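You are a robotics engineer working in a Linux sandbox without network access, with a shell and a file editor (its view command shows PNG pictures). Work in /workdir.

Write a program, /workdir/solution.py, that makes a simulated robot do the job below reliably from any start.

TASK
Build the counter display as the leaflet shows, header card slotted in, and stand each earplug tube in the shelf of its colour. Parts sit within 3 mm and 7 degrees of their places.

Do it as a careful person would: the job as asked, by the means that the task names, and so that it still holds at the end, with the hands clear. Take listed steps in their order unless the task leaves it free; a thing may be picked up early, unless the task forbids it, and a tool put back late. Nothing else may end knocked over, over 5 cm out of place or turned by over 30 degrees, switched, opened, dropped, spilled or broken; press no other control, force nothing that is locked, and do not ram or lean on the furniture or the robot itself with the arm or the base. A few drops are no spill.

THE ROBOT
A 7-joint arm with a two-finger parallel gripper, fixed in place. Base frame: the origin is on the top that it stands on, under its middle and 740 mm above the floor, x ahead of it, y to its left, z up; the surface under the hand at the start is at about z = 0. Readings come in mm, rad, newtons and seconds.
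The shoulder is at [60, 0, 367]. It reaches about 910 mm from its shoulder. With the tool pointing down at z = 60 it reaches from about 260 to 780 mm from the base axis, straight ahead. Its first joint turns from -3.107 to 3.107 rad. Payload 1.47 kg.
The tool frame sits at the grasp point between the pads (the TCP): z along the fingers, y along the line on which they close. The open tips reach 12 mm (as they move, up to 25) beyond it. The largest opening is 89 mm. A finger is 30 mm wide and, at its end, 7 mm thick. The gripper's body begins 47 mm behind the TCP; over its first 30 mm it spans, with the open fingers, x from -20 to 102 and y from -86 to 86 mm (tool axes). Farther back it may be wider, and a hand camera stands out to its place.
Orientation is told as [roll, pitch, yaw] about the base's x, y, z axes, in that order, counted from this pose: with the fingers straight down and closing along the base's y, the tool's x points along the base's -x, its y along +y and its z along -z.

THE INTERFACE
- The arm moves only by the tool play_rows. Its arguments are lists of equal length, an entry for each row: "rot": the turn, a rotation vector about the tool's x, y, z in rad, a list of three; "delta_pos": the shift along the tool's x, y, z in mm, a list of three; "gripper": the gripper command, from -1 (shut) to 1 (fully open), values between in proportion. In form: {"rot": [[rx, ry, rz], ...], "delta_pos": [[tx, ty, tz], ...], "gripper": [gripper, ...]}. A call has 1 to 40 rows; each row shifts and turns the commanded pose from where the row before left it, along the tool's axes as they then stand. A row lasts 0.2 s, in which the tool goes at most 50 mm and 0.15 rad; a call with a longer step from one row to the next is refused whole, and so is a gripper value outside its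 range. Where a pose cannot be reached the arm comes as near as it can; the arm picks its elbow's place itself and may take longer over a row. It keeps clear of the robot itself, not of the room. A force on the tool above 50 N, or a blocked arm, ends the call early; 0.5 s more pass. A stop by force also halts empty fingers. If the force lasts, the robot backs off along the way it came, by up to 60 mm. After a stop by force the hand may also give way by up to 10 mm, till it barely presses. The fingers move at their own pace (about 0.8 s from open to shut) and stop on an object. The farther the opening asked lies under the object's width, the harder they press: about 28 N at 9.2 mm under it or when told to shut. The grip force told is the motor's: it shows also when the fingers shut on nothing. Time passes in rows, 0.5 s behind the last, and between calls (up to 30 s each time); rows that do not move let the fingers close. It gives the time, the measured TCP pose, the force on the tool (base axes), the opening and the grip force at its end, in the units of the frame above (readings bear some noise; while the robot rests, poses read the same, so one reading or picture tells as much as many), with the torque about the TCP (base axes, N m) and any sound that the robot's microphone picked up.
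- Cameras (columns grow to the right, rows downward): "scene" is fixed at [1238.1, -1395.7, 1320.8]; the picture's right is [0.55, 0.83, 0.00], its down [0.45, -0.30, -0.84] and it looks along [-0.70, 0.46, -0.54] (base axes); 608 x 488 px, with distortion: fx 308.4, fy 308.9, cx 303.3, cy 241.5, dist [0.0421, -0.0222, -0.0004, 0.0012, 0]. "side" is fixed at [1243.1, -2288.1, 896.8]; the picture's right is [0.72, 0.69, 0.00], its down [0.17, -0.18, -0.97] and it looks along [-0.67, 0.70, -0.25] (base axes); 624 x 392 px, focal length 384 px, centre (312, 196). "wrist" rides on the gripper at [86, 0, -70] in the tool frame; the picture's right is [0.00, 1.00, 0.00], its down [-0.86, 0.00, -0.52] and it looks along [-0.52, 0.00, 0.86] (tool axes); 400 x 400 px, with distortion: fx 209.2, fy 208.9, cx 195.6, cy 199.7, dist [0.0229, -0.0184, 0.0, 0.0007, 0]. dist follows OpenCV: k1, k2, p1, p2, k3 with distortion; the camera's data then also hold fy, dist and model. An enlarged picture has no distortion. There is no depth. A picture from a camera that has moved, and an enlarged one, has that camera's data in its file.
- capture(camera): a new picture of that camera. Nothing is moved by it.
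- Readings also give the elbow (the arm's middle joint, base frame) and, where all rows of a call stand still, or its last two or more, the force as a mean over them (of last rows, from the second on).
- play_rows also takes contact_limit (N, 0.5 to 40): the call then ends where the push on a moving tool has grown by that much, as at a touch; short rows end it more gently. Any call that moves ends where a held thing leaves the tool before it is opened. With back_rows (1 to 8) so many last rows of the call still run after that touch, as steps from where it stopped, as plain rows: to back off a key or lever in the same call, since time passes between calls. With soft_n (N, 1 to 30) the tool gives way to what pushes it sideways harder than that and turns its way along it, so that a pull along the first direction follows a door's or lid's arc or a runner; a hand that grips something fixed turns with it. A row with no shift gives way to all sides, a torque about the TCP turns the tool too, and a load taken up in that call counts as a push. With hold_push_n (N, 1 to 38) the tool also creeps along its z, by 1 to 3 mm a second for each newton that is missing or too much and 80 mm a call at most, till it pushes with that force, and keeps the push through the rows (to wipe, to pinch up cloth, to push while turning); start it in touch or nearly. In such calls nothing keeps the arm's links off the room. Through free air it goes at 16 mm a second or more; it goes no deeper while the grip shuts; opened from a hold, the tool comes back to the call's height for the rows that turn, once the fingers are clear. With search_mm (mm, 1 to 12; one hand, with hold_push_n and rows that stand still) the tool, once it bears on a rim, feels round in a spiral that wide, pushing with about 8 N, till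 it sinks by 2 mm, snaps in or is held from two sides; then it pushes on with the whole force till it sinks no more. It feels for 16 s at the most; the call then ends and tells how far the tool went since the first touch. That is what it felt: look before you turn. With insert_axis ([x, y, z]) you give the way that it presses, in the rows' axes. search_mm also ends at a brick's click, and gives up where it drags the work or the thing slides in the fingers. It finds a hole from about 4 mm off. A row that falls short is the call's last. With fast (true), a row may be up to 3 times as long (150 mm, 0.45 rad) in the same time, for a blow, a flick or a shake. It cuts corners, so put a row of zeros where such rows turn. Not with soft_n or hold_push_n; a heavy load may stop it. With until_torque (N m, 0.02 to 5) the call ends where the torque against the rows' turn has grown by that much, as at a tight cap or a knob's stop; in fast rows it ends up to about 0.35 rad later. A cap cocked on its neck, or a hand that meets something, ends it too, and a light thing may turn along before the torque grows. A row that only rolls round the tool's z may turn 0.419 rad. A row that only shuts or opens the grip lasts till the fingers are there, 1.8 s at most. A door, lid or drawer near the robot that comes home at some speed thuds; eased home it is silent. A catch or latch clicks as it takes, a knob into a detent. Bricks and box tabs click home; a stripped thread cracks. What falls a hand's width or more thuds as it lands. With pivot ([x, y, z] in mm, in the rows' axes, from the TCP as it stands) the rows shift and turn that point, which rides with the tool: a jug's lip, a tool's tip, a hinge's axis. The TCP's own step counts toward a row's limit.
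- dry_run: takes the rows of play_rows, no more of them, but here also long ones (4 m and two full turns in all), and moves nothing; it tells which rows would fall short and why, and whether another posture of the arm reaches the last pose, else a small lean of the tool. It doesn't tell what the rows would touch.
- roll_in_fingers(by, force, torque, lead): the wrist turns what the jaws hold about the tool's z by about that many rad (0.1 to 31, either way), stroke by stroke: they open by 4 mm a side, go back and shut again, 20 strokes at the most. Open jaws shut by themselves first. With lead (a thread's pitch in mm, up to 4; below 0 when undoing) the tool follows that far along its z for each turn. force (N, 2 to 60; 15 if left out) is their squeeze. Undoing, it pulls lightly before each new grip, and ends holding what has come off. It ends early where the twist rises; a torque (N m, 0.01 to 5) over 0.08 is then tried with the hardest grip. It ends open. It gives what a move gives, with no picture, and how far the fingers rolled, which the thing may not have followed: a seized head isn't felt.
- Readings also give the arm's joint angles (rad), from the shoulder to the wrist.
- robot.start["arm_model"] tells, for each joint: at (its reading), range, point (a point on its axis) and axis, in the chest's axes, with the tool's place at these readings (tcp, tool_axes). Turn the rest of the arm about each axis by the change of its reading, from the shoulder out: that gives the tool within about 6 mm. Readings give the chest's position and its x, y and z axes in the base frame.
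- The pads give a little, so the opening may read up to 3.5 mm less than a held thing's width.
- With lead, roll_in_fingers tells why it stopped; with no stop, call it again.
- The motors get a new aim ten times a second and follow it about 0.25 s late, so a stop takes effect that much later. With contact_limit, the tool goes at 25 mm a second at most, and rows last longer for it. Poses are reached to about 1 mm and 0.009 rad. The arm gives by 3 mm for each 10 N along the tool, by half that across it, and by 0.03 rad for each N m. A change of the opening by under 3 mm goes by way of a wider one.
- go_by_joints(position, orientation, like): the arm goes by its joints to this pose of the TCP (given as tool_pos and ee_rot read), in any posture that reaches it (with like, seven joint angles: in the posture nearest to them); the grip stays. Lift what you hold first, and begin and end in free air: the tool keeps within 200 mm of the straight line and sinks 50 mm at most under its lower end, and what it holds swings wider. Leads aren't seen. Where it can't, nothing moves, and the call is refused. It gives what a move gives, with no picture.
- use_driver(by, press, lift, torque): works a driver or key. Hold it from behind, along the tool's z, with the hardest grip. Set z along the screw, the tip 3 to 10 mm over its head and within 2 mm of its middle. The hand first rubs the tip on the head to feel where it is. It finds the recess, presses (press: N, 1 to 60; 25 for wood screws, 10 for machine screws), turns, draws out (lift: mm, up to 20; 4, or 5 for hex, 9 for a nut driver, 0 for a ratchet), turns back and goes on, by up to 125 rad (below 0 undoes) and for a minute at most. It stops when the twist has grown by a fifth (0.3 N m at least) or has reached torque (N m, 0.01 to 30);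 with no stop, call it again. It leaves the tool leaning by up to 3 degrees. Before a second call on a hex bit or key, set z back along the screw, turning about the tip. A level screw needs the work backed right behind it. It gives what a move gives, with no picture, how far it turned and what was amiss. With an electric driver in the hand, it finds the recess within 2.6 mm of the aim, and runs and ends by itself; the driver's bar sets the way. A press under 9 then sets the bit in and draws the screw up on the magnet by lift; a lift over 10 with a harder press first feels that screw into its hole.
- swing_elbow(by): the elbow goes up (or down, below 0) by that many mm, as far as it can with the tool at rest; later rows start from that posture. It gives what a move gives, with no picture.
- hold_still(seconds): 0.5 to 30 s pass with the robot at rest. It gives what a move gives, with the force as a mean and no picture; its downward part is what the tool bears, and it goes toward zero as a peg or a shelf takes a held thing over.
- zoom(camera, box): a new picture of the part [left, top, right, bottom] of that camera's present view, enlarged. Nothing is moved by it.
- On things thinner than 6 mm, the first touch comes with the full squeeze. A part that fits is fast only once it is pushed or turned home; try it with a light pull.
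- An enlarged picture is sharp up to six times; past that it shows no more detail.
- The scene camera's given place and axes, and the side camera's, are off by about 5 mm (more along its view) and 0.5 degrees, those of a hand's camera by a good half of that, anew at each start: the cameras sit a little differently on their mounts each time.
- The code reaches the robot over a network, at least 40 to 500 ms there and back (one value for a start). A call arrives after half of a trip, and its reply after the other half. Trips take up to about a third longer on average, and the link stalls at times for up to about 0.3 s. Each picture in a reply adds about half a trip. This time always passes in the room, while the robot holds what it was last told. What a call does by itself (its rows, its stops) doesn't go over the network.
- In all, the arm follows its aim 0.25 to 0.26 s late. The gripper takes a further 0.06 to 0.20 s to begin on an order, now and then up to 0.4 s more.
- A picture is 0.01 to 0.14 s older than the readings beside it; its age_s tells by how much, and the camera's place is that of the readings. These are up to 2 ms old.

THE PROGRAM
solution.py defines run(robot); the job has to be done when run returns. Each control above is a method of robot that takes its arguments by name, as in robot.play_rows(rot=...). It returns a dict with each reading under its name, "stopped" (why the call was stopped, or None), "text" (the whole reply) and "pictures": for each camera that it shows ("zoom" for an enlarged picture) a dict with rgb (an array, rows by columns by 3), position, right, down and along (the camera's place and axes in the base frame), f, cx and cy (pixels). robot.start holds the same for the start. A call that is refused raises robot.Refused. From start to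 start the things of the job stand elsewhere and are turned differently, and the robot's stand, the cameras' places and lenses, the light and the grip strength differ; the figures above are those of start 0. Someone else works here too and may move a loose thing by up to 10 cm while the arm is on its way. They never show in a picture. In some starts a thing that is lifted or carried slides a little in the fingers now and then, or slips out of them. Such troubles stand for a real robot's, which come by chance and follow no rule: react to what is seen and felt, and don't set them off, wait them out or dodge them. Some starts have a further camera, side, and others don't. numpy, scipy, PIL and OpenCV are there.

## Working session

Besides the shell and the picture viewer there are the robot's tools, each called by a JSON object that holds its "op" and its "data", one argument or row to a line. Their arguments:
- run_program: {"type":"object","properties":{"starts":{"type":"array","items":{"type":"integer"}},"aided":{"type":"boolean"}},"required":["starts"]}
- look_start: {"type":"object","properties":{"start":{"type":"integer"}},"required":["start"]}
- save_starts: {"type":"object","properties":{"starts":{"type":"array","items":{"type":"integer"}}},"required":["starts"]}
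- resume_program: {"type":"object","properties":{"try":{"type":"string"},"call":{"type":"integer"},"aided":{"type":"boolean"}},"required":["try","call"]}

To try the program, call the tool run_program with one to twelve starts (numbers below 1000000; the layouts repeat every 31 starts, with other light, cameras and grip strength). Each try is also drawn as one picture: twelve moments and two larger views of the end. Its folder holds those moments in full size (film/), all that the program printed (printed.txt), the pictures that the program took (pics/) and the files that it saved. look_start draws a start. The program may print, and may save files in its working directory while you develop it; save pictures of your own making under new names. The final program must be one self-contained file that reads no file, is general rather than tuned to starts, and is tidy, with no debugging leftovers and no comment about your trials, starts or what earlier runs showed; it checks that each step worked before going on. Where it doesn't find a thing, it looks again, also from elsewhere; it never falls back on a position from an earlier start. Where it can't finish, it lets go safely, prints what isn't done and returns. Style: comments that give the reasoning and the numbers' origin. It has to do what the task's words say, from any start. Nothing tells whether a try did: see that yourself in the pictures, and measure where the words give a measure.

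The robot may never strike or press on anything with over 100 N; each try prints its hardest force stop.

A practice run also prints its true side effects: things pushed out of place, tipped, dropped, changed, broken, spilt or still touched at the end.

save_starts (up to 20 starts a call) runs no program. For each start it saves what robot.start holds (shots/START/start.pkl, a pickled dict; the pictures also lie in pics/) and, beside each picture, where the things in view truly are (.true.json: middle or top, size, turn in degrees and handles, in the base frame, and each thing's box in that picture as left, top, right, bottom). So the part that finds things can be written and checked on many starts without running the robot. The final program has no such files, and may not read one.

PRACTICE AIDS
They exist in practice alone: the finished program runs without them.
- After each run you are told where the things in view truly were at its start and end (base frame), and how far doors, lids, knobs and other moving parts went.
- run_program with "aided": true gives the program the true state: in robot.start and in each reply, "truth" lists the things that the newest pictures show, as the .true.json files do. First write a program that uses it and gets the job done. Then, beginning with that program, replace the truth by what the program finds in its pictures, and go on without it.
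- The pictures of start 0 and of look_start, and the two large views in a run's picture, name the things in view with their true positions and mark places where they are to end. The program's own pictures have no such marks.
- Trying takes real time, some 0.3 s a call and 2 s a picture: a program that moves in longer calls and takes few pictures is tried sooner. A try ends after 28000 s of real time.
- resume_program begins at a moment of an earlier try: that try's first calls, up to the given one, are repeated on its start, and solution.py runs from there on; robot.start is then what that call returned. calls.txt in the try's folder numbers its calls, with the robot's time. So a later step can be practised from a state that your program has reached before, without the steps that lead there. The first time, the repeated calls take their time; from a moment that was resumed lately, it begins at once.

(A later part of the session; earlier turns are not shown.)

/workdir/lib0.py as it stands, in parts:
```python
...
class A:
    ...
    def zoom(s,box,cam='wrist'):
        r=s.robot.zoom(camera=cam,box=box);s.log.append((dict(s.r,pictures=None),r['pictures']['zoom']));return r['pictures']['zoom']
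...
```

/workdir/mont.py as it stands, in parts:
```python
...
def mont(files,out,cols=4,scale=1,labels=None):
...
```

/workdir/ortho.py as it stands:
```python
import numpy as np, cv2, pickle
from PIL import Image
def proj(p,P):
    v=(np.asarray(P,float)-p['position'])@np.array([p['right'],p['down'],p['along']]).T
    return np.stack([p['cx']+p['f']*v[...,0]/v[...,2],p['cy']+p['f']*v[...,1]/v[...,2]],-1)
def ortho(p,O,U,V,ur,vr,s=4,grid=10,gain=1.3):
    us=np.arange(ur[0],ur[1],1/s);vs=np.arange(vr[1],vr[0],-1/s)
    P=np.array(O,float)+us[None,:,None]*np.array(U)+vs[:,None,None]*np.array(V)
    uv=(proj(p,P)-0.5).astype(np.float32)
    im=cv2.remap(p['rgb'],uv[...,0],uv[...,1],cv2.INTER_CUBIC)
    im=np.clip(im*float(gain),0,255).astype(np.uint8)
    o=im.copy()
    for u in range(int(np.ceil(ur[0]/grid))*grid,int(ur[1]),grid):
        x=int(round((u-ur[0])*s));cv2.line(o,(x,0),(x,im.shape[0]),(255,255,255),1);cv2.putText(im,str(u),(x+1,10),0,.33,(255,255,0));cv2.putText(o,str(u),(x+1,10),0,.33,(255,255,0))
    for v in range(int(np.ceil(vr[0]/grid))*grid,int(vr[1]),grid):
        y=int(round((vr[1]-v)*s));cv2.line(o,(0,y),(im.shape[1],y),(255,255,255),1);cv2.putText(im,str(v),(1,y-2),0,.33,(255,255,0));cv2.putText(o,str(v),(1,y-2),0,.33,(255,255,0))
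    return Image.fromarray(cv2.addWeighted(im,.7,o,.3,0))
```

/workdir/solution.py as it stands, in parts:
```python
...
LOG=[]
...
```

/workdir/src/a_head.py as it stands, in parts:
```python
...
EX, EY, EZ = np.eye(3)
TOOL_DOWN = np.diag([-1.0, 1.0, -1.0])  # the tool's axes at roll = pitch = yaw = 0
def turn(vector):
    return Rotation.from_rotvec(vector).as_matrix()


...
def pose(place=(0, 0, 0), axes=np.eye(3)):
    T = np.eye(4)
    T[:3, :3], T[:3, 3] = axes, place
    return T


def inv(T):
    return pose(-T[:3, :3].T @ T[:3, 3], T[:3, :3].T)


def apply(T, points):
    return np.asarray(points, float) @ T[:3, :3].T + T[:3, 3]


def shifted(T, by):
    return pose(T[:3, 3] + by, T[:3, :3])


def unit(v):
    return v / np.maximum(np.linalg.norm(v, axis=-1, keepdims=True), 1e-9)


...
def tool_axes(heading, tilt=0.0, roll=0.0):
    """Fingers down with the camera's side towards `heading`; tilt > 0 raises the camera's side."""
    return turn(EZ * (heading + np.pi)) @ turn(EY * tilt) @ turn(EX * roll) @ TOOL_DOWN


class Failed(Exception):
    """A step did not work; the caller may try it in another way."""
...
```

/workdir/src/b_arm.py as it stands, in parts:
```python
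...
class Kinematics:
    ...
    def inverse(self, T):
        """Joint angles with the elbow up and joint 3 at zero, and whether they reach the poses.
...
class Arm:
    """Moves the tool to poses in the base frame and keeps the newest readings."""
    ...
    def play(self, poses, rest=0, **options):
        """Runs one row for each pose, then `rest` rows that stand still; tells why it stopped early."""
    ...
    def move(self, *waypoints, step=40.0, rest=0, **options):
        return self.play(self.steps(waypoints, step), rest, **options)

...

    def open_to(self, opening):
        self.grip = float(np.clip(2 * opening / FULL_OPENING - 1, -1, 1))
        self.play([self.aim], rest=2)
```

```bash
cd /workdir; for s in 4 35 66 43 74 15 46 54; do echo "== $s"; grep -E '^(##|!!|grip|down)' runs/008_start$s/printed.txt | sed -E 's/: the force.*tool got//; s/ F \[.*op/ op/; s/ q \[.*//; s/; the commanded.*one//; s/stepped |display |header //' | awk '/^down/{printf "%s\n", "dn"$(NF-8)$(NF-7)$(NF-6)$(NF-5)$(NF-4)$(NF-3);next} /^grip/{printf "op%s ",$(NF-1);next} /^!!/{printf "\n%s\n",substr($0,1,70);next} {$1="";$2="";printf "%s |",$0}' | head -8; done
```

```text
== 4
op5.0   side [17. 0. 17.] -45.0 0 |  side [17. -0. 16.] -45.0 0 |dn17.197.4]stoppedinrow11
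op4.8   side [17. 0. 16.] -45.0 0 |  side [18. -0. 16.] -45.0 0 |dn17.697.2]stoppedinrow11
op34.1   shelf [ 0. 0. 19.] -45.0 0 |  shelf [ 1. 0. 19.] -45.0 1 |dn-45.565.7]stoppedinrow11
op34.2   shelf [-1. 1. 19.] -45.0 0 |  shelf [-1. -0. 19.] -45.0 0 |dn-9.90.5]stoppedinrow12
op0.0   earplug tube [-68. -43. 184.] -106.0 0 |  shelf [ -1. -38. 81.] -45.0 0 |dndown[-0.630.6108.3]None
op2.9   card [ 1. 0. 40.] -45.0 0 |  card [ 2. -0. 40.] -45.0 0 |dn56.7174.1]stoppedinrow12
== 35
op5.2   side [18. 0. 17.] -45.0 0 |  side [18. -0. 17.] -45.0 0 |dn98.]stoppedinrow10
op4.6   side [18. -0. 15.] -45.0 0 |  side [17. -1. 15.] -45.0 0 |dn16.396.2]stoppedinrow11
op34.0   shelf [-2. 0. 19.] -45.0 0 |  shelf [-2. -1. 19.] -45.0 0 |dn-44.779.9]stoppedinrow8
op34.0   shelf [-0. -0. 18.] -45.0 0 |  shelf [-1. 0. 22.] -45.0 0 |dn-7.793.5]stoppedinrow10
op34.0   shelf [-1. -0. 19.] -45.0 0 |  shelf [-1. 0. 19.] -45.0 0 |dn2.960e+011.157e+02]stoppedinrow12
op2.7   card [-0. -0. 40.] -45.0 0 |  card [-0. -1. 40.] -45.0 1 |dn55.5173.4]stoppedinrow12
== 66
op4.8   side [18. -1. 16.] -45.0 0 |  side [17. 0. 16.] -45.0 0 |dn17.1104.5]stoppedinrow9
op4.8   side [19. 0. 15.] -45.0 0 |  side [18. 1. 15.] -45.0 0 |dn17.195.7]stoppedinrow11
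op34.0   shelf [ 1. 0. 19.] -45.0 0 |  shelf [ 0. -0. 19.] -45.0 0 |dn-45.565.6]stoppedinrow11
op33.8   shelf [-1. -0. 19.] -45.0 0 |  shelf [-2. -0. 18.] -45.0 0 |dn-8.589.9]stoppedinrow11
op34.2   shelf [-0. 0. 20.] -45.0 0 |  shelf [-1. 1. 20.] -45.0 14 |dn30.3130.3]stoppedinrow8
op3.0   card [-1. 0. 41.] -45.0 0 |  card [-1. 0. 41.] -45.0 0 |dn56.2175.5]stoppedinrow11
== 43
op5.0   side [18. -0. 16.] 0.0 0 |  side [18. -0. 16.] 0.0 0 |dn97.]stoppedinrow11
op4.7   side [17. 0. 15.] 0.0 0 |  side [17. -0. 16.] 0.0 0 |dn16.6104.1]stoppedinrow9
op34.0   shelf [-1. 0. 19.] 0.0 0 |  shelf [ 0. -0. 19.] 0.0 0 |dn-46.165.8]stoppedinrow12
op34.1   shelf [-0. -0. 19.] 0.0 0 |  shelf [ 0. 0. 20.] 0.0 0 |dn-7.590.8]stoppedinrow11
op34.0   shelf [ 1. -0. 20.] 0.0 0 |  shelf [ 1. 0. 19.] 0.0 0 |dn30.6115.8]stoppedinrow12
op2.7   card [-1. 0. 38.] 0.0 0 |  card [-1. -0. 39.] 0.0 0 |dn57.4172.6]stoppedinrow11
== 74
op4.6   side [17. -0. 15.] 0.0 0 |  side [17. 0. 15.] 0.0 0 |dn17.296.2]stoppedinrow11
op5.0   side [18. -0. 17.] 0.0 0 |  side [18. -0. 17.] 0.0 0 |dn16.797.6]stoppedinrow11
op33.9   shelf [ 0. 0. 20.] 0.0 0 |  shelf [ 1. -0. 20.] 0.0 0 |dn66.]stoppedinrow11
op33.9   shelf [-1. 0. 20.] 0.0 0 |  shelf [-1. 0. 20.] 0.0 0 |dn-7.390.9]stoppedinrow12
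op34.2   shelf [ 0. 0. 20.] 0.0 0 |  shelf [-0. 0. 19.] 0.0 0 |dn116.]stoppedinrow11
op2.8   card [ 1. 0. 40.] 0.0 0 |  card [ 1. 0. 40.] 0.0 1 |dn5.740e+011.741e+02]stoppedinrow11
== 15
op4.6   side [19. 0. 15.] 0.0 0 |  side [18. -0. 15.] 0.0 0 |dn17.496.4]stoppedinrow11
op5.3   side [15. 1. 17.] 0.0 0 |
!! 65.4 stopped in row 1: the held thing left the tool 0.1 t axes: [[1
  earplug tube [ 30. 51. 112.] -12.0 90 |dndown [-75.3  17.1  87.9] None op 0.1 17.7down[-75.317.187.9]None
op33.8   shelf [ 0. -0. 21.] 0.0 0 |  shelf [ 1. -0. 20.] 0.0 0 |dn-45.967.6]stoppedinrow11
op34.1   shelf [ 0. 0. 19.] 0.0 0 |  shelf [ 0. -0. 20.] 0.0 0 |dndown[1.6-8.584.3]None
op0.0   earplug tube [-33. -68. 180.] 0.0 0 |  side [-69. -30. 72.] 0.0 6 |dndown[0.30.1106.2]None
op2.9   card [-1. 1. 40.] 0.0 0 |  card [-1. 0. 39.] 0.0 0 |dn58.5184.4]stoppedinrow8
== 46
op4.6   side [17. -1. 15.] 0.0 0 |  side [17. 0. 15.] 0.0 1 |dn16.296.7]stoppedinrow12
op5.3   side [17. -1. 17.] 0.0 0 |  side [18. 0. 16.] 0.0 1 |dn16.797.3]stoppedinrow10
op0.0   shelf [ 15. -19. 176.] -14.0 0 |  side [74. 47. 19.] 0.0 0 |dndown[-1.1-47.356.5]None
op34.0   shelf [-0. 0. 21.] 0.0 0 |  shelf [-0. 0. 20.] 0.0 0 |dn-7.791.6]stoppedinrow11
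op0.0 
!! 181.8 stopped in row 2: the held thing left the tool 0.0  [[1.0, 0.
  shelf [ 5. 9. 51.] -6.0 0 |  shelf [ -1. -36. 79.] 0.0 0 |dndown[-1.129.2106.5]None
op2.7   card [ 1. 0. 40.] 0.0 0 |  card [ 1. -0. 39.] 0.0 0 |dn56.3173.5]stoppedinrow11
== 54
op4.9   side [18. 0. 16.] 0.0 0 |  side [17. -0. 17.] 0.0 1 |dn17.7104.8]stoppedinrow9
op4.9   side [17. -0. 17.] 0.0 0 |  side [16. 0. 17.] 0.0 0 |dn16.5105.7]stoppedinrow8
op34.1   shelf [ 2. -0. 17.] 0.0 0 |  shelf [ 1. 0. 18.] 0.0 0 |dn-45.564.3]stoppedinrow11
op33.8   shelf [ 2. 0. 18.] 0.0 0 |  shelf [ 1. 0. 18.] 0.0 0 |dn-8.5103.5]stoppedinrow8
op34.4   shelf [-2. -0. 21.] 0.0 0 |  shelf [-1. 0. 20.] 0.0 0 |dn31.3116.9]stoppedinrow12
op2.9   card [ 2. 0. 40.] 0.0 0 |  card [ 1. 0. 39.] 0.0 0 |dn5.520e+012.033e+02]stoppedinrow3
```

```bash
cd /workdir
python3 - <<'E'
s=open('/workdir/src/b_arm.py').read()
s=s.replace('''    def open_to(self''','''    def jump(self, target, like):
        """Goes by the joints, which also undoes any drift of the elbow."""
        like = np.clip(like, *self.kinematics.limits.T)
        try:
            self.reply = self.robot.go_by_joints(
                position=target[:3, 3].tolist(), like=like.tolist(),
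                orientation=Rotation.from_matrix(target[:3, :3] @ TOOL_DOWN).as_euler("xyz").tolist())
        except self.robot.Refused as refusal:
            raise Failed(f"a move by the joints was refused: {refusal}")
        stopped = self.reply["stopped"]
        self.aim, self.aim_readings = (self.tool, 1) if stopped else (target, 4)
        return stopped

    def open_to(self''')
open('/workdir/src/b_arm.py','w').write(s)
E
cat > src/t3.py <<'E'
import pickle
def run(robot):
    a=Arm(robot);pi=np.pi;K=a.kinematics;LOG=[];TR={}
    def note(r):
        for t in r.get('truth',[]): TR[(t['name'],tuple(np.round(np.array(t['centre'])/4)))]=t
    def pic(tag,box=[0,0,400,400]):
        a.play([],rest=2)
        r=robot.zoom(camera='wrist',box=box);note(r)
        LOG.append((tag,dict(a.reply,pictures=None),r['pictures']['zoom']))
    note(robot.start)
    def go(T):
        q,ok=K.inverse([T]);a.jump(T,q[0])
    a.move(shifted(a.aim,[0,0,400-a.aim[2,3]]))
    for b in (0.7,0,-0.7):
        go(pose([60+330*np.cos(b),330*np.sin(b),400],tool_axes(b,0.5)));pic('find')
    hc=[t for t in TR.values() if t['name']=='header card'];h=(hc or [t for t in TR.values() if t['name']=='display plinth'])[0];yaw=np.radians(h['yaw'])
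    B=pose([0,0,0],turn(EZ*yaw));B[:3,3]=np.r_[h['centre'][:2],0]-B[:3,:3]@([-210,112,0] if hc else [0,0,0])
    M=inv(pose(robot.start['tool_pos'],Rotation.from_euler('xyz',robot.start['ee_rot']).as_matrix()@TOOL_DOWN))
    w=robot.start['pictures']['wrist'];M=M@pose(w['position'],np.array([w['right'],w['down'],w['along']]).T)
    def view(c,t,heads=None):
        c=apply(B,c);t=apply(B,t);best=None
        for back in range(0,300,30):
            cc=c-back*unit(c*[1,1,0])
            Ts=[];off=[]
            for hd in (np.arange(16)*pi/8 if heads is None else np.array(heads)+yaw):
                for tl in np.arange(-0.3,1.01,0.13):
                    R=tool_axes(hd,tl);T=pose(cc-R@M[:3,3],R);v=unit(apply(inv(T@M),t))
                    Ts.append(T);off.append(np.arccos(v@unit(np.array([0,-0.25,1]))))
            q,ok=K.inverse(Ts);off=np.array(off)
            cost=np.where(ok&(np.abs(q[:,6])<2.95)&(off<0.35)&(q[:,3]>0.5),off*3+0.15*np.abs(q-a.joints).sum(1),99)
            if cost.min()<99:
                try: a.jump(Ts[cost.argmin()],q[cost.argmin()]);return True
                except Failed as e: print(e)
        return False
    for x,y in ((330,-170),(330,70),(140,70),(140,-170),(-60,-170),(-60,70),(-260,70),(-220,-60)):
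        if view([x,y,390],[x*.95,y*.5-20,0]): pic('survey')
    for hd in (-pi/2,0,pi/2,pi):
        c=np.array([20+90*np.cos(hd),-50+70*np.sin(hd),300])
        if view(c,[20,-60,20],[hd-.3,hd,hd+.3]): pic('cal',[60,10,340,290])
    pickle.dump((LOG,list(TR.values()),B,robot.start),open('log.pkl','wb'))
E
cat src/a_head.py src/b_arm.py src/t3.py > solution.py
```

```text
(no output)
```

{"op": "run_program", "data": {
  "starts": [31,32,34,36,37,38,42,45,51,58,59,60],
  "aided": true
}}

```text
start 31: the program ran to its end; ended at 57 s after 46 calls; force stops 0; side effects: none; picture: runs/009_start31/film.png
truly, at the start (base frame, mm): stepped side middle [220.0, 230.0, 76.0], turned 0.0 degrees; stepped side middle [300.0, 230.0, 76.0], turned 0.0 degrees; display shelf middle [695.0, 260.0, 19.0], turned 0.0 degrees; earplug tube middle [828.0, 170.0, 27.0], turned -165.0 degrees; earplug tube middle [270.0, 212.0, 38.0], turned -124.0 degrees; earplug tube middle [254.0, 299.0, 38.0], turned -164.0 degrees; display shelf middle [647.0, 367.0, 19.0], turned 178.0 degrees; earplug tube middle [185.0, 163.0, 38.0], turned -79.0 degrees; earplug tube middle [710.0, 62.0, 27.0], turned -4.0 degrees; earplug tube middle [601.0, 120.0, 38.0], turned 50.0 degrees; display shelf middle [695.0, 190.0, 19.0], turned 0.0 degrees; earplug tube middle [791.0, 54.0, 27.0], turned -124.0 degrees; earplug tube middle [387.0, 61.0, 9.0], turned 178.0 degrees; earplug tube middle [837.0, 58.0, 27.0], turned 129.0 degrees; header card middle [260.0, 342.0, 51.0], turned 0.0 degrees
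truly, at the end (base frame, mm): stepped side middle [220.0, 230.0, 76.0], turned 0.0 degrees; stepped side middle [300.0, 230.0, 76.0], turned 0.0 degrees; display shelf middle [695.0, 260.0, 19.0], turned 0.0 degrees; earplug tube middle [828.0, 170.0, 27.0], turned -165.0 degrees; earplug tube middle [254.0, 299.0, 38.0], turned -164.0 degrees; display shelf middle [647.0, 367.0, 19.0], turned 178.0 degrees; earplug tube middle [185.0, 163.0, 38.0], turned -79.0 degrees; earplug tube middle [710.0, 62.0, 27.0], turned -4.0 degrees; earplug tube middle [601.0, 120.0, 38.0], turned 50.0 degrees; display shelf middle [695.0, 190.0, 19.0], turned 0.0 degrees; earplug tube middle [791.0, 54.0, 27.0], turned -124.0 degrees; earplug tube middle [387.0, 61.0, 9.0], turned 178.0 degrees; earplug tube middle [837.0, 58.0, 27.0], turned 129.0 degrees; header card middle [260.0, 342.0, 51.0], turned 0.0 degrees; display plinth middle [470.0, 230.0, 19.0], turned 0.0 degrees; display board middle [470.0, 230.0, 12.0], turned 0.0 degrees

start 32: the program ran to its end; ended at 65 s after 46 calls; force stops 0; side effects: none; picture: runs/009_start32/film.png
truly, at the start (base frame, mm): stepped side middle [220.0, 130.0, 76.0], turned 0.0 degrees; stepped side middle [300.0, 130.0, 76.0], turned 0.0 degrees; display shelf middle [695.0, 160.0, 19.0], turned 0.0 degrees; earplug tube middle [746.0, -67.0, 27.0], turned 117.0 degrees; earplug tube middle [262.0, 192.0, 38.0], turned -116.0 degrees; display shelf middle [745.0, 227.0, 19.0], turned -12.0 degrees; earplug tube middle [344.0, 111.0, 38.0], turned -80.0 degrees; earplug tube middle [570.0, 245.0, 38.0], turned -97.0 degrees; earplug tube middle [602.0, 233.0, 38.0], turned 1.0 degrees; display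 shelf middle [843.0, 16.0, 8.0], turned 97.0 degrees; earplug tube middle [625.0, 118.0, 38.0], turned 132.0 degrees; earplug tube middle [424.0, 18.0, 38.0], turned -83.0 degrees; header card middle [260.0, 242.0, 51.0], turned 0.0 degrees; display leaflet middle [447.0, 397.0, 133.0], turned 1.0 degrees; display plinth middle [470.0, 130.0, 19.0], turned 0.0 degrees; display board middle [470.0, 130.0, 12.0], turned 0.0 degrees
truly, at the end (base frame, mm): stepped side middle [220.0, 130.0, 76.0], turned 0.0 degrees; stepped side middle [300.0, 130.0, 76.0], turned 0.0 degrees; display shelf middle [695.0, 160.0, 19.0], turned 0.0 degrees; earplug tube middle [746.0, -67.0, 27.0], turned 117.0 degrees; display shelf middle [745.0, 227.0, 19.0], turned -12.0 degrees; earplug tube middle [344.0, 111.0, 38.0], turned -80.0 degrees; earplug tube middle [570.0, 245.0, 38.0], turned -97.0 degrees; earplug tube middle [602.0, 233.0, 38.0], turned 1.0 degrees; display shelf middle [843.0, 16.0, 8.0], turned 97.0 degrees; earplug tube middle [625.0, 118.0, 38.0], turned 132.0 degrees; earplug tube middle [424.0, 18.0, 38.0], turned -83.0 degrees; header card middle [260.0, 242.0, 51.0], turned 0.0 degrees; display plinth middle [470.0, 130.0, 19.0], turned 0.0 degrees; display board middle [470.0, 130.0, 12.0], turned 0.0 degrees; display leaflet middle [447.0, 397.0, 133.0], turned 1.0 degrees

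start 34: the program ran to its end; ended at 70 s after 46 calls; force stops 0; side effects: none; picture: runs/009_start34/film.png
truly, at the start (base frame, mm): stepped side middle [220.0, 180.0, 76.0], turned 0.0 degrees; stepped side middle [300.0, 180.0, 76.0], turned 0.0 degrees; display shelf middle [854.0, 116.0, 13.0], turned -110.0 degrees; earplug tube middle [435.0, 12.0, 9.0], turned 7.0 degrees; display shelf middle [698.0, 243.0, 19.0], turned -23.0 degrees; earplug tube middle [783.0, 350.0, 9.0], turned 5.0 degrees; display shelf middle [695.0, 140.0, 19.0], turned 0.0 degrees; earplug tube middle [778.0, 43.0, 38.0], turned -115.0 degrees; earplug tube middle [432.0, 286.0, 38.0], turned 83.0 degrees; header card middle [260.0, 292.0, 51.0], turned 0.0 degrees; display plinth middle [470.0, 180.0, 19.0], turned 0.0 degrees; display board middle [470.0, 180.0, 12.0], turned 0.0 degrees
truly, at the end (base frame, mm): stepped side middle [220.0, 180.0, 76.0], turned 0.0 degrees; stepped side middle [300.0, 180.0, 76.0], turned 0.0 degrees; display shelf middle [854.0, 116.0, 13.0], turned -110.0 degrees; earplug tube middle [435.0, 12.0, 9.0], turned 7.0 degrees; display shelf middle [698.0, 243.0, 19.0], turned -23.0 degrees; earplug tube middle [783.0, 350.0, 9.0], turned 5.0 degrees; earplug tube middle [380.0, 305.0, 38.0], turned -172.0 degrees; display shelf middle [695.0, 140.0, 19.0], turned 0.0 degrees; earplug tube middle [778.0, 43.0, 38.0], turned -115.0 degrees; earplug tube middle [432.0, 286.0, 38.0], turned 83.0 degrees; header card middle [260.0, 292.0, 51.0], turned 0.0 degrees; display plinth middle [470.0, 180.0, 19.0], turned 0.0 degrees; display board middle [470.0, 180.0, 12.0], turned 0.0 degrees; display leaflet middle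 [510.0, 459.0, 133.0], turned 1.0 degrees

start 36: the program ran to its end; ended at 68 s after 53 calls; force stops 0; side effects: none; picture: runs/009_start36/film.png
truly, at the start (base frame, mm): stepped side middle [247.0, 148.0, 76.0], turned -45.0 degrees; stepped side middle [304.0, 92.0, 76.0], turned -45.0 degrees; display shelf middle [605.0, -166.0, 19.0], turned -45.0 degrees; earplug tube middle [619.0, -40.0, 38.0], turned 8.0 degrees; earplug tube middle [225.0, 198.0, 38.0], turned 40.0 degrees; earplug tube middle [288.0, 39.0, 38.0], turned -145.0 degrees; display shelf middle [691.0, -258.0, 14.0], turned -135.0 degrees; earplug tube middle [275.0, -105.0, 27.0], turned -168.0 degrees; earplug tube middle [514.0, -342.0, 27.0], turned 105.0 degrees; earplug tube middle [325.0, 59.0, 38.0], turned -162.0 degrees; display shelf middle [555.0, -216.0, 19.0], turned -45.0 degrees; earplug tube middle [624.0, -388.0, 27.0], turned 50.0 degrees; earplug tube middle [373.0, 120.0, 38.0], turned -66.0 degrees; earplug tube middle [668.0, -134.0, 38.0], turned 18.0 degrees; header card middle [355.0, 199.0, 51.0], turned -45.0 degrees; display plinth middle [424.0, -28.0, 19.0], turned -45.0 degrees
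truly, at the end (base frame, mm): stepped side middle [247.0, 148.0, 76.0], turned -45.0 degrees; stepped side middle [304.0, 92.0, 76.0], turned -45.0 degrees; display shelf middle [605.0, -166.0, 19.0], turned -45.0 degrees; earplug tube middle [619.0, -40.0, 38.0], turned 8.0 degrees; display shelf middle [691.0, -258.0, 14.0], turned -135.0 degrees; earplug tube middle [275.0, -105.0, 27.0], turned -168.0 degrees; earplug tube middle [514.0, -342.0, 27.0], turned 105.0 degrees; earplug tube middle [325.0, 59.0, 38.0], turned -162.0 degrees; display shelf middle [555.0, -216.0, 19.0], turned -45.0 degrees; earplug tube middle [624.0, -388.0, 27.0], turned 50.0 degrees; earplug tube middle [373.0, 120.0, 38.0], turned -66.0 degrees; earplug tube middle [668.0, -134.0, 38.0], turned 18.0 degrees; header card middle [355.0, 199.0, 51.0], turned -45.0 degrees; display plinth middle [424.0, -28.0, 19.0], turned -45.0 degrees; display board middle [424.0, -28.0, 12.0], turned -45.0 degrees; display leaflet middle [592.0, 179.0, 133.0], turned -48.0 degrees
a move by the joints was refused: it found no way there; nothing moved
a move by the joints was refused: it found no way there; nothing moved
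a move by the joints was refused: it found no way there; nothing moved
a move by the joints was refused: it found no way there; nothing moved
a move by the joints was refused: it found no way there; nothing moved
a move by the joints was refused: it found no way there; nothing moved
a move by the joints was refused: it found no way there; nothing moved
a move by the joints was refused: it found no way there; nothing moved
a move by the joints was refused: it found no way there; nothing moved
a move by the joints was refused: it found no way there; nothing moved

start 37: the program ran to its end; ended at 70 s after 46 calls; force stops 0; side effects: none; picture: runs/009_start37/film.png
truly, at the start (base frame, mm): stepped side middle [280.0, -70.0, 76.0], turned -90.0 degrees; stepped side middle [280.0, -150.0, 76.0], turned -90.0 degrees; display shelf middle [310.0, -545.0, 19.0], turned -90.0 degrees; earplug tube middle [99.0, -668.0, 27.0], turned 104.0 degrees; earplug tube middle [345.0, -12.0, 38.0], turned 47.0 degrees; earplug tube middle [195.0, -199.0, 38.0], turned 138.0 degrees; display shelf middle [428.0, -331.0, 15.0], turned -90.0 degrees; earplug tube middle [236.0, -186.0, 38.0], turned -28.0 degrees; earplug tube middle [183.0, -710.0, 27.0], turned 91.0 degrees; earplug tube middle [331.0, -183.0, 38.0], turned 11.0 degrees; display shelf middle [242.0, -632.0, 19.0], turned 86.0 degrees; earplug tube middle [302.0, -674.0, 27.0], turned -110.0 degrees; earplug tube middle [262.0, -104.0, 38.0], turned 144.0 degrees; earplug tube middle [115.0, -608.0, 27.0], turned 84.0 degrees; header card middle [392.0, -110.0, 51.0], turned -90.0 degrees; display plinth middle [280.0, -320.0, 19.0], turned -90.0 degrees
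truly, at the end (base frame, mm): stepped side middle [280.0, -70.0, 76.0], turned -90.0 degrees; stepped side middle [280.0, -150.0, 76.0], turned -90.0 degrees; display shelf middle [310.0, -545.0, 19.0], turned -90.0 degrees; earplug tube middle [99.0, -668.0, 27.0], turned 104.0 degrees; earplug tube middle [195.0, -199.0, 38.0], turned 138.0 degrees; display shelf middle [428.0, -331.0, 15.0], turned -90.0 degrees; earplug tube middle [236.0, -186.0, 38.0], turned -28.0 degrees; earplug tube middle [183.0, -710.0, 27.0], turned 91.0 degrees; earplug tube middle [331.0, -183.0, 38.0], turned 11.0 degrees; display shelf middle [242.0, -632.0, 19.0], turned 86.0 degrees; earplug tube middle [302.0, -674.0, 27.0], turned -110.0 degrees; earplug tube middle [262.0, -104.0, 38.0], turned 144.0 degrees; earplug tube middle [115.0, -608.0, 27.0], turned 84.0 degrees; header card middle [392.0, -110.0, 51.0], turned -90.0 degrees; display plinth middle [280.0, -320.0, 19.0], turned -90.0 degrees; display board middle [280.0, -320.0, 12.0], turned -90.0 degrees

start 38: the program ran to its end; ended at 63 s after 53 calls; force stops 0; side effects: none; picture: runs/009_start38/film.png
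truly, at the start (base frame, mm): stepped side middle [247.0, 148.0, 76.0], turned -45.0 degrees; stepped side middle [304.0, 92.0, 76.0], turned -45.0 degrees; display shelf middle [626.0, -190.0, 19.0], turned 138.0 degrees; earplug tube middle [649.0, -329.0, 9.0], turned -134.0 degrees; earplug tube middle [303.0, 39.0, 38.0], turned -116.0 degrees; earplug tube middle [283.0, -129.0, 27.0], turned -38.0 degrees; display shelf middle [724.0, -88.0, 16.0], turned 42.0 degrees; earplug tube middle [486.0, -327.0, 9.0], turned 138.0 degrees; earplug tube middle [439.0, -199.0, 38.0], turned 5.0 degrees; display shelf middle [555.0, -216.0, 19.0], turned -45.0 degrees; earplug tube middle [583.0, -21.0, 38.0], turned 49.0 degrees; earplug tube middle [263.0, -83.0, 27.0], turned -152.0 degrees; earplug tube middle [513.0, -373.0, 27.0], turned 159.0 degrees; header card middle [355.0, 199.0, 51.0], turned -45.0 degrees; display leaflet middle [597.0, 178.0, 133.0], turned -47.0 degrees; display plinth middle [424.0, -28.0, 19.0], turned -45.0 degrees
truly, at the end (base frame, mm): stepped side middle [247.0, 148.0, 76.0], turned -45.0 degrees; stepped side middle [304.0, 92.0, 76.0], turned -45.0 degrees; display shelf middle [626.0, -190.0, 19.0], turned 138.0 degrees; earplug tube middle [649.0, -329.0, 9.0], turned -134.0 degrees; earplug tube middle [303.0, 39.0, 38.0], turned -116.0 degrees; earplug tube middle [283.0, -129.0, 27.0], turned -38.0 degrees; display shelf middle [724.0, -88.0, 16.0], turned 42.0 degrees; earplug tube middle [486.0, -327.0, 9.0], turned 138.0 degrees; earplug tube middle [439.0, -199.0, 38.0], turned 5.0 degrees; display shelf middle [555.0, -216.0, 19.0], turned -45.0 degrees; earplug tube middle [583.0, -21.0, 38.0], turned 49.0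 degrees; earplug tube middle [263.0, -83.0, 27.0], turned -152.0 degrees; earplug tube middle [513.0, -373.0, 27.0], turned 159.0 degrees; header card middle [355.0, 199.0, 51.0], turned -45.0 degrees; display plinth middle [424.0, -28.0, 19.0], turned -45.0 degrees; display board middle [424.0, -28.0, 12.0], turned -45.0 degrees
a move by the joints was refused: it found no way there; nothing moved
a move by the joints was refused: it found no way there; nothing moved
a move by the joints was refused: it found no way there; nothing moved
a move by the joints was refused: it found no way there; nothing moved
a move by the joints was refused: it found no way there; nothing moved
a move by the joints was refused: it found no way there; nothing moved
a move by the joints was refused: it found no way there; nothing moved
a move by the joints was refused: it found no way there; nothing moved
a move by the joints was refused: it found no way there; nothing moved
a move by the joints was refused: it found no way there; nothing moved

start 42: the program ran to its end; ended at 71 s after 55 calls; force stops 0; side effects: none; picture: runs/009_start42/film.png
truly, at the start (base frame, mm): stepped side middle [280.0, 50.0, 76.0], turned -90.0 degrees; display shelf middle [304.0, -365.0, 19.0], turned 96.0 degrees; earplug tube middle [301.0, -485.0, 27.0], turned -38.0 degrees; display shelf middle [380.0, -345.0, 19.0], turned -90.0 degrees; earplug tube middle [89.0, -476.0, 27.0], turned -93.0 degrees; earplug tube middle [233.0, -490.0, 9.0], turned 6.0 degrees; display shelf middle [240.0, -345.0, 19.0], turned -90.0 degrees; earplug tube middle [102.0, -454.0, 9.0], turned 90.0 degrees; earplug tube middle [446.0, -17.0, 18.0], turned -153.0 degrees; earplug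 tube middle [142.0, -394.0, 38.0], turned -92.0 degrees; header card middle [392.0, 90.0, 51.0], turned -90.0 degrees; display plinth middle [280.0, -120.0, 19.0], turned -90.0 degrees; display board middle [280.0, -120.0, 12.0], turned -90.0 degrees
truly, at the end (base frame, mm): stepped side middle [280.0, 50.0, 76.0], turned -90.0 degrees; display shelf middle [304.0, -365.0, 19.0], turned 96.0 degrees; earplug tube middle [301.0, -485.0, 27.0], turned -38.0 degrees; display shelf middle [380.0, -345.0, 19.0], turned -90.0 degrees; earplug tube middle [89.0, -476.0, 27.0], turned -93.0 degrees; earplug tube middle [233.0, -490.0, 9.0], turned 6.0 degrees; display shelf middle [240.0, -345.0, 19.0], turned -90.0 degrees; earplug tube middle [102.0, -454.0, 9.0], turned 90.0 degrees; earplug tube middle [446.0, -17.0, 18.0], turned -153.0 degrees; earplug tube middle [142.0, -394.0, 38.0], turned -92.0 degrees; header card middle [392.0, 90.0, 51.0], turned -90.0 degrees; display plinth middle [280.0, -120.0, 19.0], turned -90.0 degrees; display board middle [280.0, -120.0, 12.0], turned -90.0 degrees; display leaflet middle [555.0, -87.0, 133.0], turned -92.0 degrees
a move by the joints was refused: it found no way there; nothing moved
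a move by the joints was refused: it found no way there; nothing moved
a move by the joints was refused: it found no way there; nothing moved
a move by the joints was refused: it found no way there; nothing moved
a move by the joints was refused: it found no way there; nothing moved
a move by the joints was refused: it found no way there; nothing moved
a move by the joints was refused: it found no way there; nothing moved
a move by the joints was refused: it found no way there; nothing moved
a move by the joints was refused: it found no way there; nothing moved

start 45: the program ran to its end; ended at 62 s after 53 calls; force stops 0; side effects: none; picture: runs/009_start45/film.png
truly, at the start (base frame, mm): stepped side middle [247.0, 148.0, 76.0], turned -45.0 degrees; stepped side middle [304.0, 92.0, 76.0], turned -45.0 degrees; display shelf middle [605.0, -166.0, 19.0], turned -45.0 degrees; earplug tube middle [576.0, -211.0, 38.0], turned -146.0 degrees; earplug tube middle [386.0, 103.0, 38.0], turned -50.0 degrees; earplug tube middle [463.0, 167.0, 22.0], turned 141.0 degrees; display shelf middle [671.0, -138.0, 19.0], turned -49.0 degrees; earplug tube middle [616.0, -374.0, 27.0], turned 98.0 degrees; display shelf middle [517.0, -374.0, 8.0], turned 133.0 degrees; earplug tube middle [677.0, -300.0, 9.0], turned -145.0 degrees; earplug tube middle [570.0, -358.0, 38.0], turned 178.0 degrees; header card middle [355.0, 199.0, 51.0], turned -45.0 degrees; display plinth middle [424.0, -28.0, 19.0], turned -45.0 degrees; display board middle [424.0, -28.0, 12.0], turned -45.0 degrees
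truly, at the end (base frame, mm): stepped side middle [247.0, 148.0, 76.0], turned -45.0 degrees; stepped side middle [304.0, 92.0, 76.0], turned -45.0 degrees; display shelf middle [605.0, -166.0, 19.0], turned -45.0 degrees; earplug tube middle [576.0, -211.0, 38.0], turned -146.0 degrees; earplug tube middle [386.0, 103.0, 38.0], turned -50.0 degrees; earplug tube middle [463.0, 167.0, 22.0], turned 141.0 degrees; display shelf middle [671.0, -138.0, 19.0], turned -49.0 degrees; earplug tube middle [616.0, -374.0, 27.0], turned 98.0 degrees; earplug tube middle [232.0, -122.0, 27.0], turned 98.0 degrees; display shelf middle [517.0, -374.0, 8.0], turned 133.0 degrees; earplug tube middle [677.0, -300.0, 9.0], turned -145.0 degrees; earplug tube middle [570.0, -358.0, 38.0], turned 178.0 degrees; header card middle [355.0, 199.0, 51.0], turned -45.0 degrees; display plinth middle [424.0, -28.0, 19.0], turned -45.0 degrees; display board middle [424.0, -28.0, 12.0], turned -45.0 degrees; display leaflet middle [615.0, 162.0, 133.0], turned -45.0 degrees
a move by the joints was refused: it found no way there; nothing moved
a move by the joints was refused: it found no way there; nothing moved
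a move by the joints was refused: it found no way there; nothing moved
a move by the joints was refused: it found no way there; nothing moved
a move by the joints was refused: it found no way there; nothing moved
a move by the joints was refused: it found no way there; nothing moved
a move by the joints was refused: it found no way there; nothing moved
a move by the joints was refused: it found no way there; nothing moved
a move by the joints was refused: it found no way there; nothing moved
a move by the joints was refused: it found no way there; nothing moved

start 51: the program ran to its end; ended at 73 s after 55 calls; force stops 0; side effects: none; picture: runs/009_start51/film.png
truly, at the start (base frame, mm): stepped side middle [280.0, 130.0, 76.0], turned -90.0 degrees; stepped side middle [280.0, 50.0, 76.0], turned -90.0 degrees; display shelf middle [310.0, -345.0, 19.0], turned -90.0 degrees; earplug tube middle [404.0, -270.0, 38.0], turned 138.0 degrees; earplug tube middle [272.0, 16.0, 38.0], turned -85.0 degrees; earplug tube middle [391.0, -121.0, 38.0], turned -149.0 degrees; display shelf middle [225.0, -473.0, 14.0], turned -177.0 degrees; earplug tube middle [363.0, 187.0, 38.0], turned 171.0 degrees; earplug tube middle [409.0, -425.0, 38.0], turned 50.0 degrees; earplug tube middle [73.0, -382.0, 27.0], turned 49.0 degrees; display shelf middle [240.0, -345.0, 19.0], turned -90.0 degrees; earplug tube middle [453.0, -400.0, 27.0], turned -165.0 degrees; earplug tube middle [233.0, 168.0, 38.0], turned -127.0 degrees; earplug tube middle [417.0, -335.0, 38.0], turned -33.0 degrees; header card middle [392.0, 90.0, 51.0], turned -90.0 degrees; display leaflet middle [555.0, -126.0, 133.0], turned -90.0 degrees
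truly, at the end (base frame, mm): stepped side middle [280.0, 130.0, 76.0], turned -90.0 degrees; stepped side middle [280.0, 50.0, 76.0], turned -90.0 degrees; display shelf middle [310.0, -345.0, 19.0], turned -90.0 degrees; earplug tube middle [404.0, -270.0, 38.0], turned 138.0 degrees; earplug tube middle [272.0, 16.0, 38.0], turned -85.0 degrees; earplug tube middle [391.0, -121.0, 38.0], turned -149.0 degrees; display shelf middle [225.0, -473.0, 14.0], turned -177.0 degrees; earplug tube middle [363.0, 187.0, 38.0], turned 171.0 degrees; earplug tube middle [409.0, -425.0, 38.0], turned 50.0 degrees; earplug tube middle [73.0, -382.0, 27.0], turned 49.0 degrees; display shelf middle [240.0, -345.0, 19.0], turned -90.0 degrees; earplug tube middle [453.0, -400.0, 27.0], turned -165.0 degrees; earplug tube middle [417.0, -335.0, 38.0], turned -33.0 degrees; header card middle [392.0, 90.0, 51.0], turned -90.0 degrees; display plinth middle [280.0, -120.0, 19.0], turned -90.0 degrees; display board middle [280.0, -120.0, 12.0], turned -90.0 degrees
a move by the joints was refused: it found no way there; nothing moved
a move by the joints was refused: it found no way there; nothing moved
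a move by the joints was refused: it found no way there; nothing moved
a move by the joints was refused: it found no way there; nothing moved
a move by the joints was refused: it found no way there; nothing moved
a move by the joints was refused: it found no way there; nothing moved
a move by the joints was refused: it found no way there; nothing moved
a move by the joints was refused: it found no way there; nothing moved
a move by the joints was refused: it found no way there; nothing moved

start 58: the program ran to its end; ended at 66 s after 46 calls; force stops 0; side effects: none; picture: runs/009_start58/film.png
truly, at the start (base frame, mm): stepped side middle [270.0, 130.0, 76.0], turned 0.0 degrees; stepped side middle [350.0, 130.0, 76.0], turned 0.0 degrees; display shelf middle [745.0, 160.0, 19.0], turned 0.0 degrees; earplug tube middle [861.0, -32.0, 27.0], turned -10.0 degrees; earplug tube middle [484.0, 236.0, 38.0], turned 17.0 degrees; display shelf middle [745.0, 230.0, 19.0], turned 0.0 degrees; earplug tube middle [740.0, 298.0, 9.0], turned 178.0 degrees; earplug tube middle [448.0, 23.0, 38.0], turned 157.0 degrees; display shelf middle [745.0, 90.0, 19.0], turned 0.0 degrees; earplug tube middle [635.0, 295.0, 24.0], turned 84.0 degrees; earplug tube middle [595.0, 261.0, 38.0], turned 28.0 degrees; header card middle [310.0, 242.0, 51.0], turned 0.0 degrees; display leaflet middle [515.0, 402.0, 133.0], turned -2.0 degrees; display plinth middle [520.0, 130.0, 19.0], turned 0.0 degrees; display board middle [520.0, 130.0, 12.0], turned 0.0 degrees; towel middle [64.0, 385.0, 20.0], its own corners [[85.0, 288.0, 26.0], [11.0, 271.0, 3.0], [14.0, 318.0, 14.0], [178.0, 412.0, 12.0]], 27% lying open
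truly, at the end (base frame, mm): stepped side middle [270.0, 130.0, 76.0], turned 0.0 degrees; stepped side middle [350.0, 130.0, 76.0], turned 0.0 degrees; display shelf middle [745.0, 160.0, 19.0], turned 0.0 degrees; earplug tube middle [861.0, -32.0, 27.0], turned -10.0 degrees; earplug tube middle [484.0, 236.0, 38.0], turned 17.0 degrees; display shelf middle [745.0, 230.0, 19.0], turned 0.0 degrees; earplug tube middle [740.0, 298.0, 9.0], turned 178.0 degrees; earplug tube middle [448.0, 23.0, 38.0], turned 157.0 degrees; display shelf middle [745.0, 90.0, 19.0], turned 0.0 degrees; earplug tube middle [635.0, 295.0, 24.0], turned 84.0 degrees; earplug tube middle [457.0, -69.0, 27.0], turned -7.0 degrees; earplug tube middle [595.0, 261.0, 38.0], turned 28.0 degrees; header card middle [310.0, 242.0, 51.0], turned 0.0 degrees; display plinth middle [520.0, 130.0, 19.0], turned 0.0 degrees; display board middle [520.0, 130.0, 12.0], turned 0.0 degrees; display leaflet middle [515.0, 402.0, 133.0], turned -2.0 degrees

start 59: the program ran to its end; ended at 68 s after 53 calls; force stops 0; side effects: none; picture: runs/009_start59/film.png
truly, at the start (base frame, mm): stepped side middle [247.0, 148.0, 76.0], turned -45.0 degrees; stepped side middle [304.0, 92.0, 76.0], turned -45.0 degrees; display shelf middle [605.0, -166.0, 19.0], turned -45.0 degrees; earplug tube middle [551.0, 83.0, 22.0], turned -117.0 degrees; display shelf middle [728.0, -176.0, 19.0], turned 138.0 degrees; earplug tube middle [611.0, -402.0, 27.0], turned -87.0 degrees; earplug tube middle [473.0, -315.0, 9.0], turned 139.0 degrees; display shelf middle [555.0, -216.0, 19.0], turned -45.0 degrees; earplug tube middle [575.0, -357.0, 38.0], turned 124.0 degrees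; earplug tube middle [272.0, -127.0, 27.0], turned 81.0 degrees; header card middle [355.0, 199.0, 51.0], turned -45.0 degrees; display plinth middle [424.0, -28.0, 19.0], turned -45.0 degrees; display board middle [424.0, -28.0, 12.0], turned -45.0 degrees
truly, at the end (base frame, mm): stepped side middle [247.0, 148.0, 76.0], turned -45.0 degrees; stepped side middle [304.0, 92.0, 76.0], turned -45.0 degrees; display shelf middle [605.0, -166.0, 19.0], turned -45.0 degrees; earplug tube middle [551.0, 83.0, 22.0], turned -117.0 degrees; display shelf middle [728.0, -176.0, 19.0], turned 138.0 degrees; earplug tube middle [611.0, -402.0, 27.0], turned -87.0 degrees; earplug tube middle [473.0, -315.0, 9.0], turned 139.0 degrees; display shelf middle [555.0, -216.0, 19.0], turned -45.0 degrees; earplug tube middle [575.0, -357.0, 38.0], turned 124.0 degrees; earplug tube middle [390.0, 111.0, 38.0], turned -72.0 degrees; earplug tube middle [272.0, -127.0, 27.0], turned 81.0 degrees; header card middle [355.0, 199.0, 51.0], turned -45.0 degrees; display plinth middle [424.0, -28.0, 19.0], turned -45.0 degrees; display board middle [424.0, -28.0, 12.0], turned -45.0 degrees; display leaflet middle [655.0, 126.0, 133.0], turned -45.0 degrees
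a move by the joints was refused: it found no way there; nothing moved
a move by the joints was refused: it found no way there; nothing moved
a move by the joints was refused: it found no way there; nothing moved
a move by the joints was refused: it found no way there; nothing moved
a move by the joints was refused: it found no way there; nothing moved
a move by the joints was refused: it found no way there; nothing moved
a move by the joints was refused: it found no way there; nothing moved
a move by the joints was refused: it found no way there; nothing moved
a move by the joints was refused: it found no way there; nothing moved
a move by the joints was refused: it found no way there; nothing moved

start 60: the program ran to its end; ended at 69 s after 46 calls; force stops 0; side effects: none; picture: runs/009_start60/film.png
truly, at the start (base frame, mm): stepped side middle [70.0, 280.0, 76.0], turned 0.0 degrees; stepped side middle [150.0, 280.0, 76.0], turned 0.0 degrees; display shelf middle [545.0, 310.0, 19.0], turned 0.0 degrees; earplug tube middle [682.0, 196.0, 27.0], turned -4.0 degrees; display shelf middle [562.0, 401.0, 19.0], turned 9.0 degrees; earplug tube middle [185.0, 326.0, 38.0], turned 52.0 degrees; earplug tube middle [473.0, 258.0, 38.0], turned 43.0 degrees; earplug tube middle [296.0, 145.0, 38.0], turned -98.0 degrees; display shelf middle [618.0, 253.0, 19.0], turned -174.0 degrees; earplug tube middle [582.0, 129.0, 27.0], turned 145.0 degrees; earplug tube middle [272.0, 449.0, 20.0], turned -97.0 degrees; earplug tube middle [632.0, 75.0, 27.0], turned 10.0 degrees; header card middle [110.0, 392.0, 51.0], turned 0.0 degrees; display plinth middle [320.0, 280.0, 19.0], turned 0.0 degrees; display board middle [320.0, 280.0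, 12.0], turned 0.0 degrees
truly, at the end (base frame, mm): stepped side middle [70.0, 280.0, 76.0], turned 0.0 degrees; stepped side middle [150.0, 280.0, 76.0], turned 0.0 degrees; display shelf middle [545.0, 310.0, 19.0], turned 0.0 degrees; earplug tube middle [682.0, 196.0, 27.0], turned -4.0 degrees; display shelf middle [562.0, 401.0, 19.0], turned 9.0 degrees; earplug tube middle [185.0, 326.0, 38.0], turned 52.0 degrees; earplug tube middle [473.0, 258.0, 38.0], turned 43.0 degrees; earplug tube middle [296.0, 145.0, 38.0], turned -98.0 degrees; display shelf middle [618.0, 253.0, 19.0], turned -174.0 degrees; earplug tube middle [582.0, 129.0, 27.0], turned 145.0 degrees; earplug tube middle [272.0, 449.0, 20.0], turned -97.0 degrees; earplug tube middle [632.0, 75.0, 27.0], turned 10.0 degrees; header card middle [110.0, 392.0, 51.0], turned 0.0 degrees; display plinth middle [320.0, 280.0, 19.0], turned 0.0 degrees; display board middle [320.0, 280.0, 12.0], turned 0.0 degrees; display leaflet middle [323.0, 556.0, 133.0], turned -2.0 degrees
```

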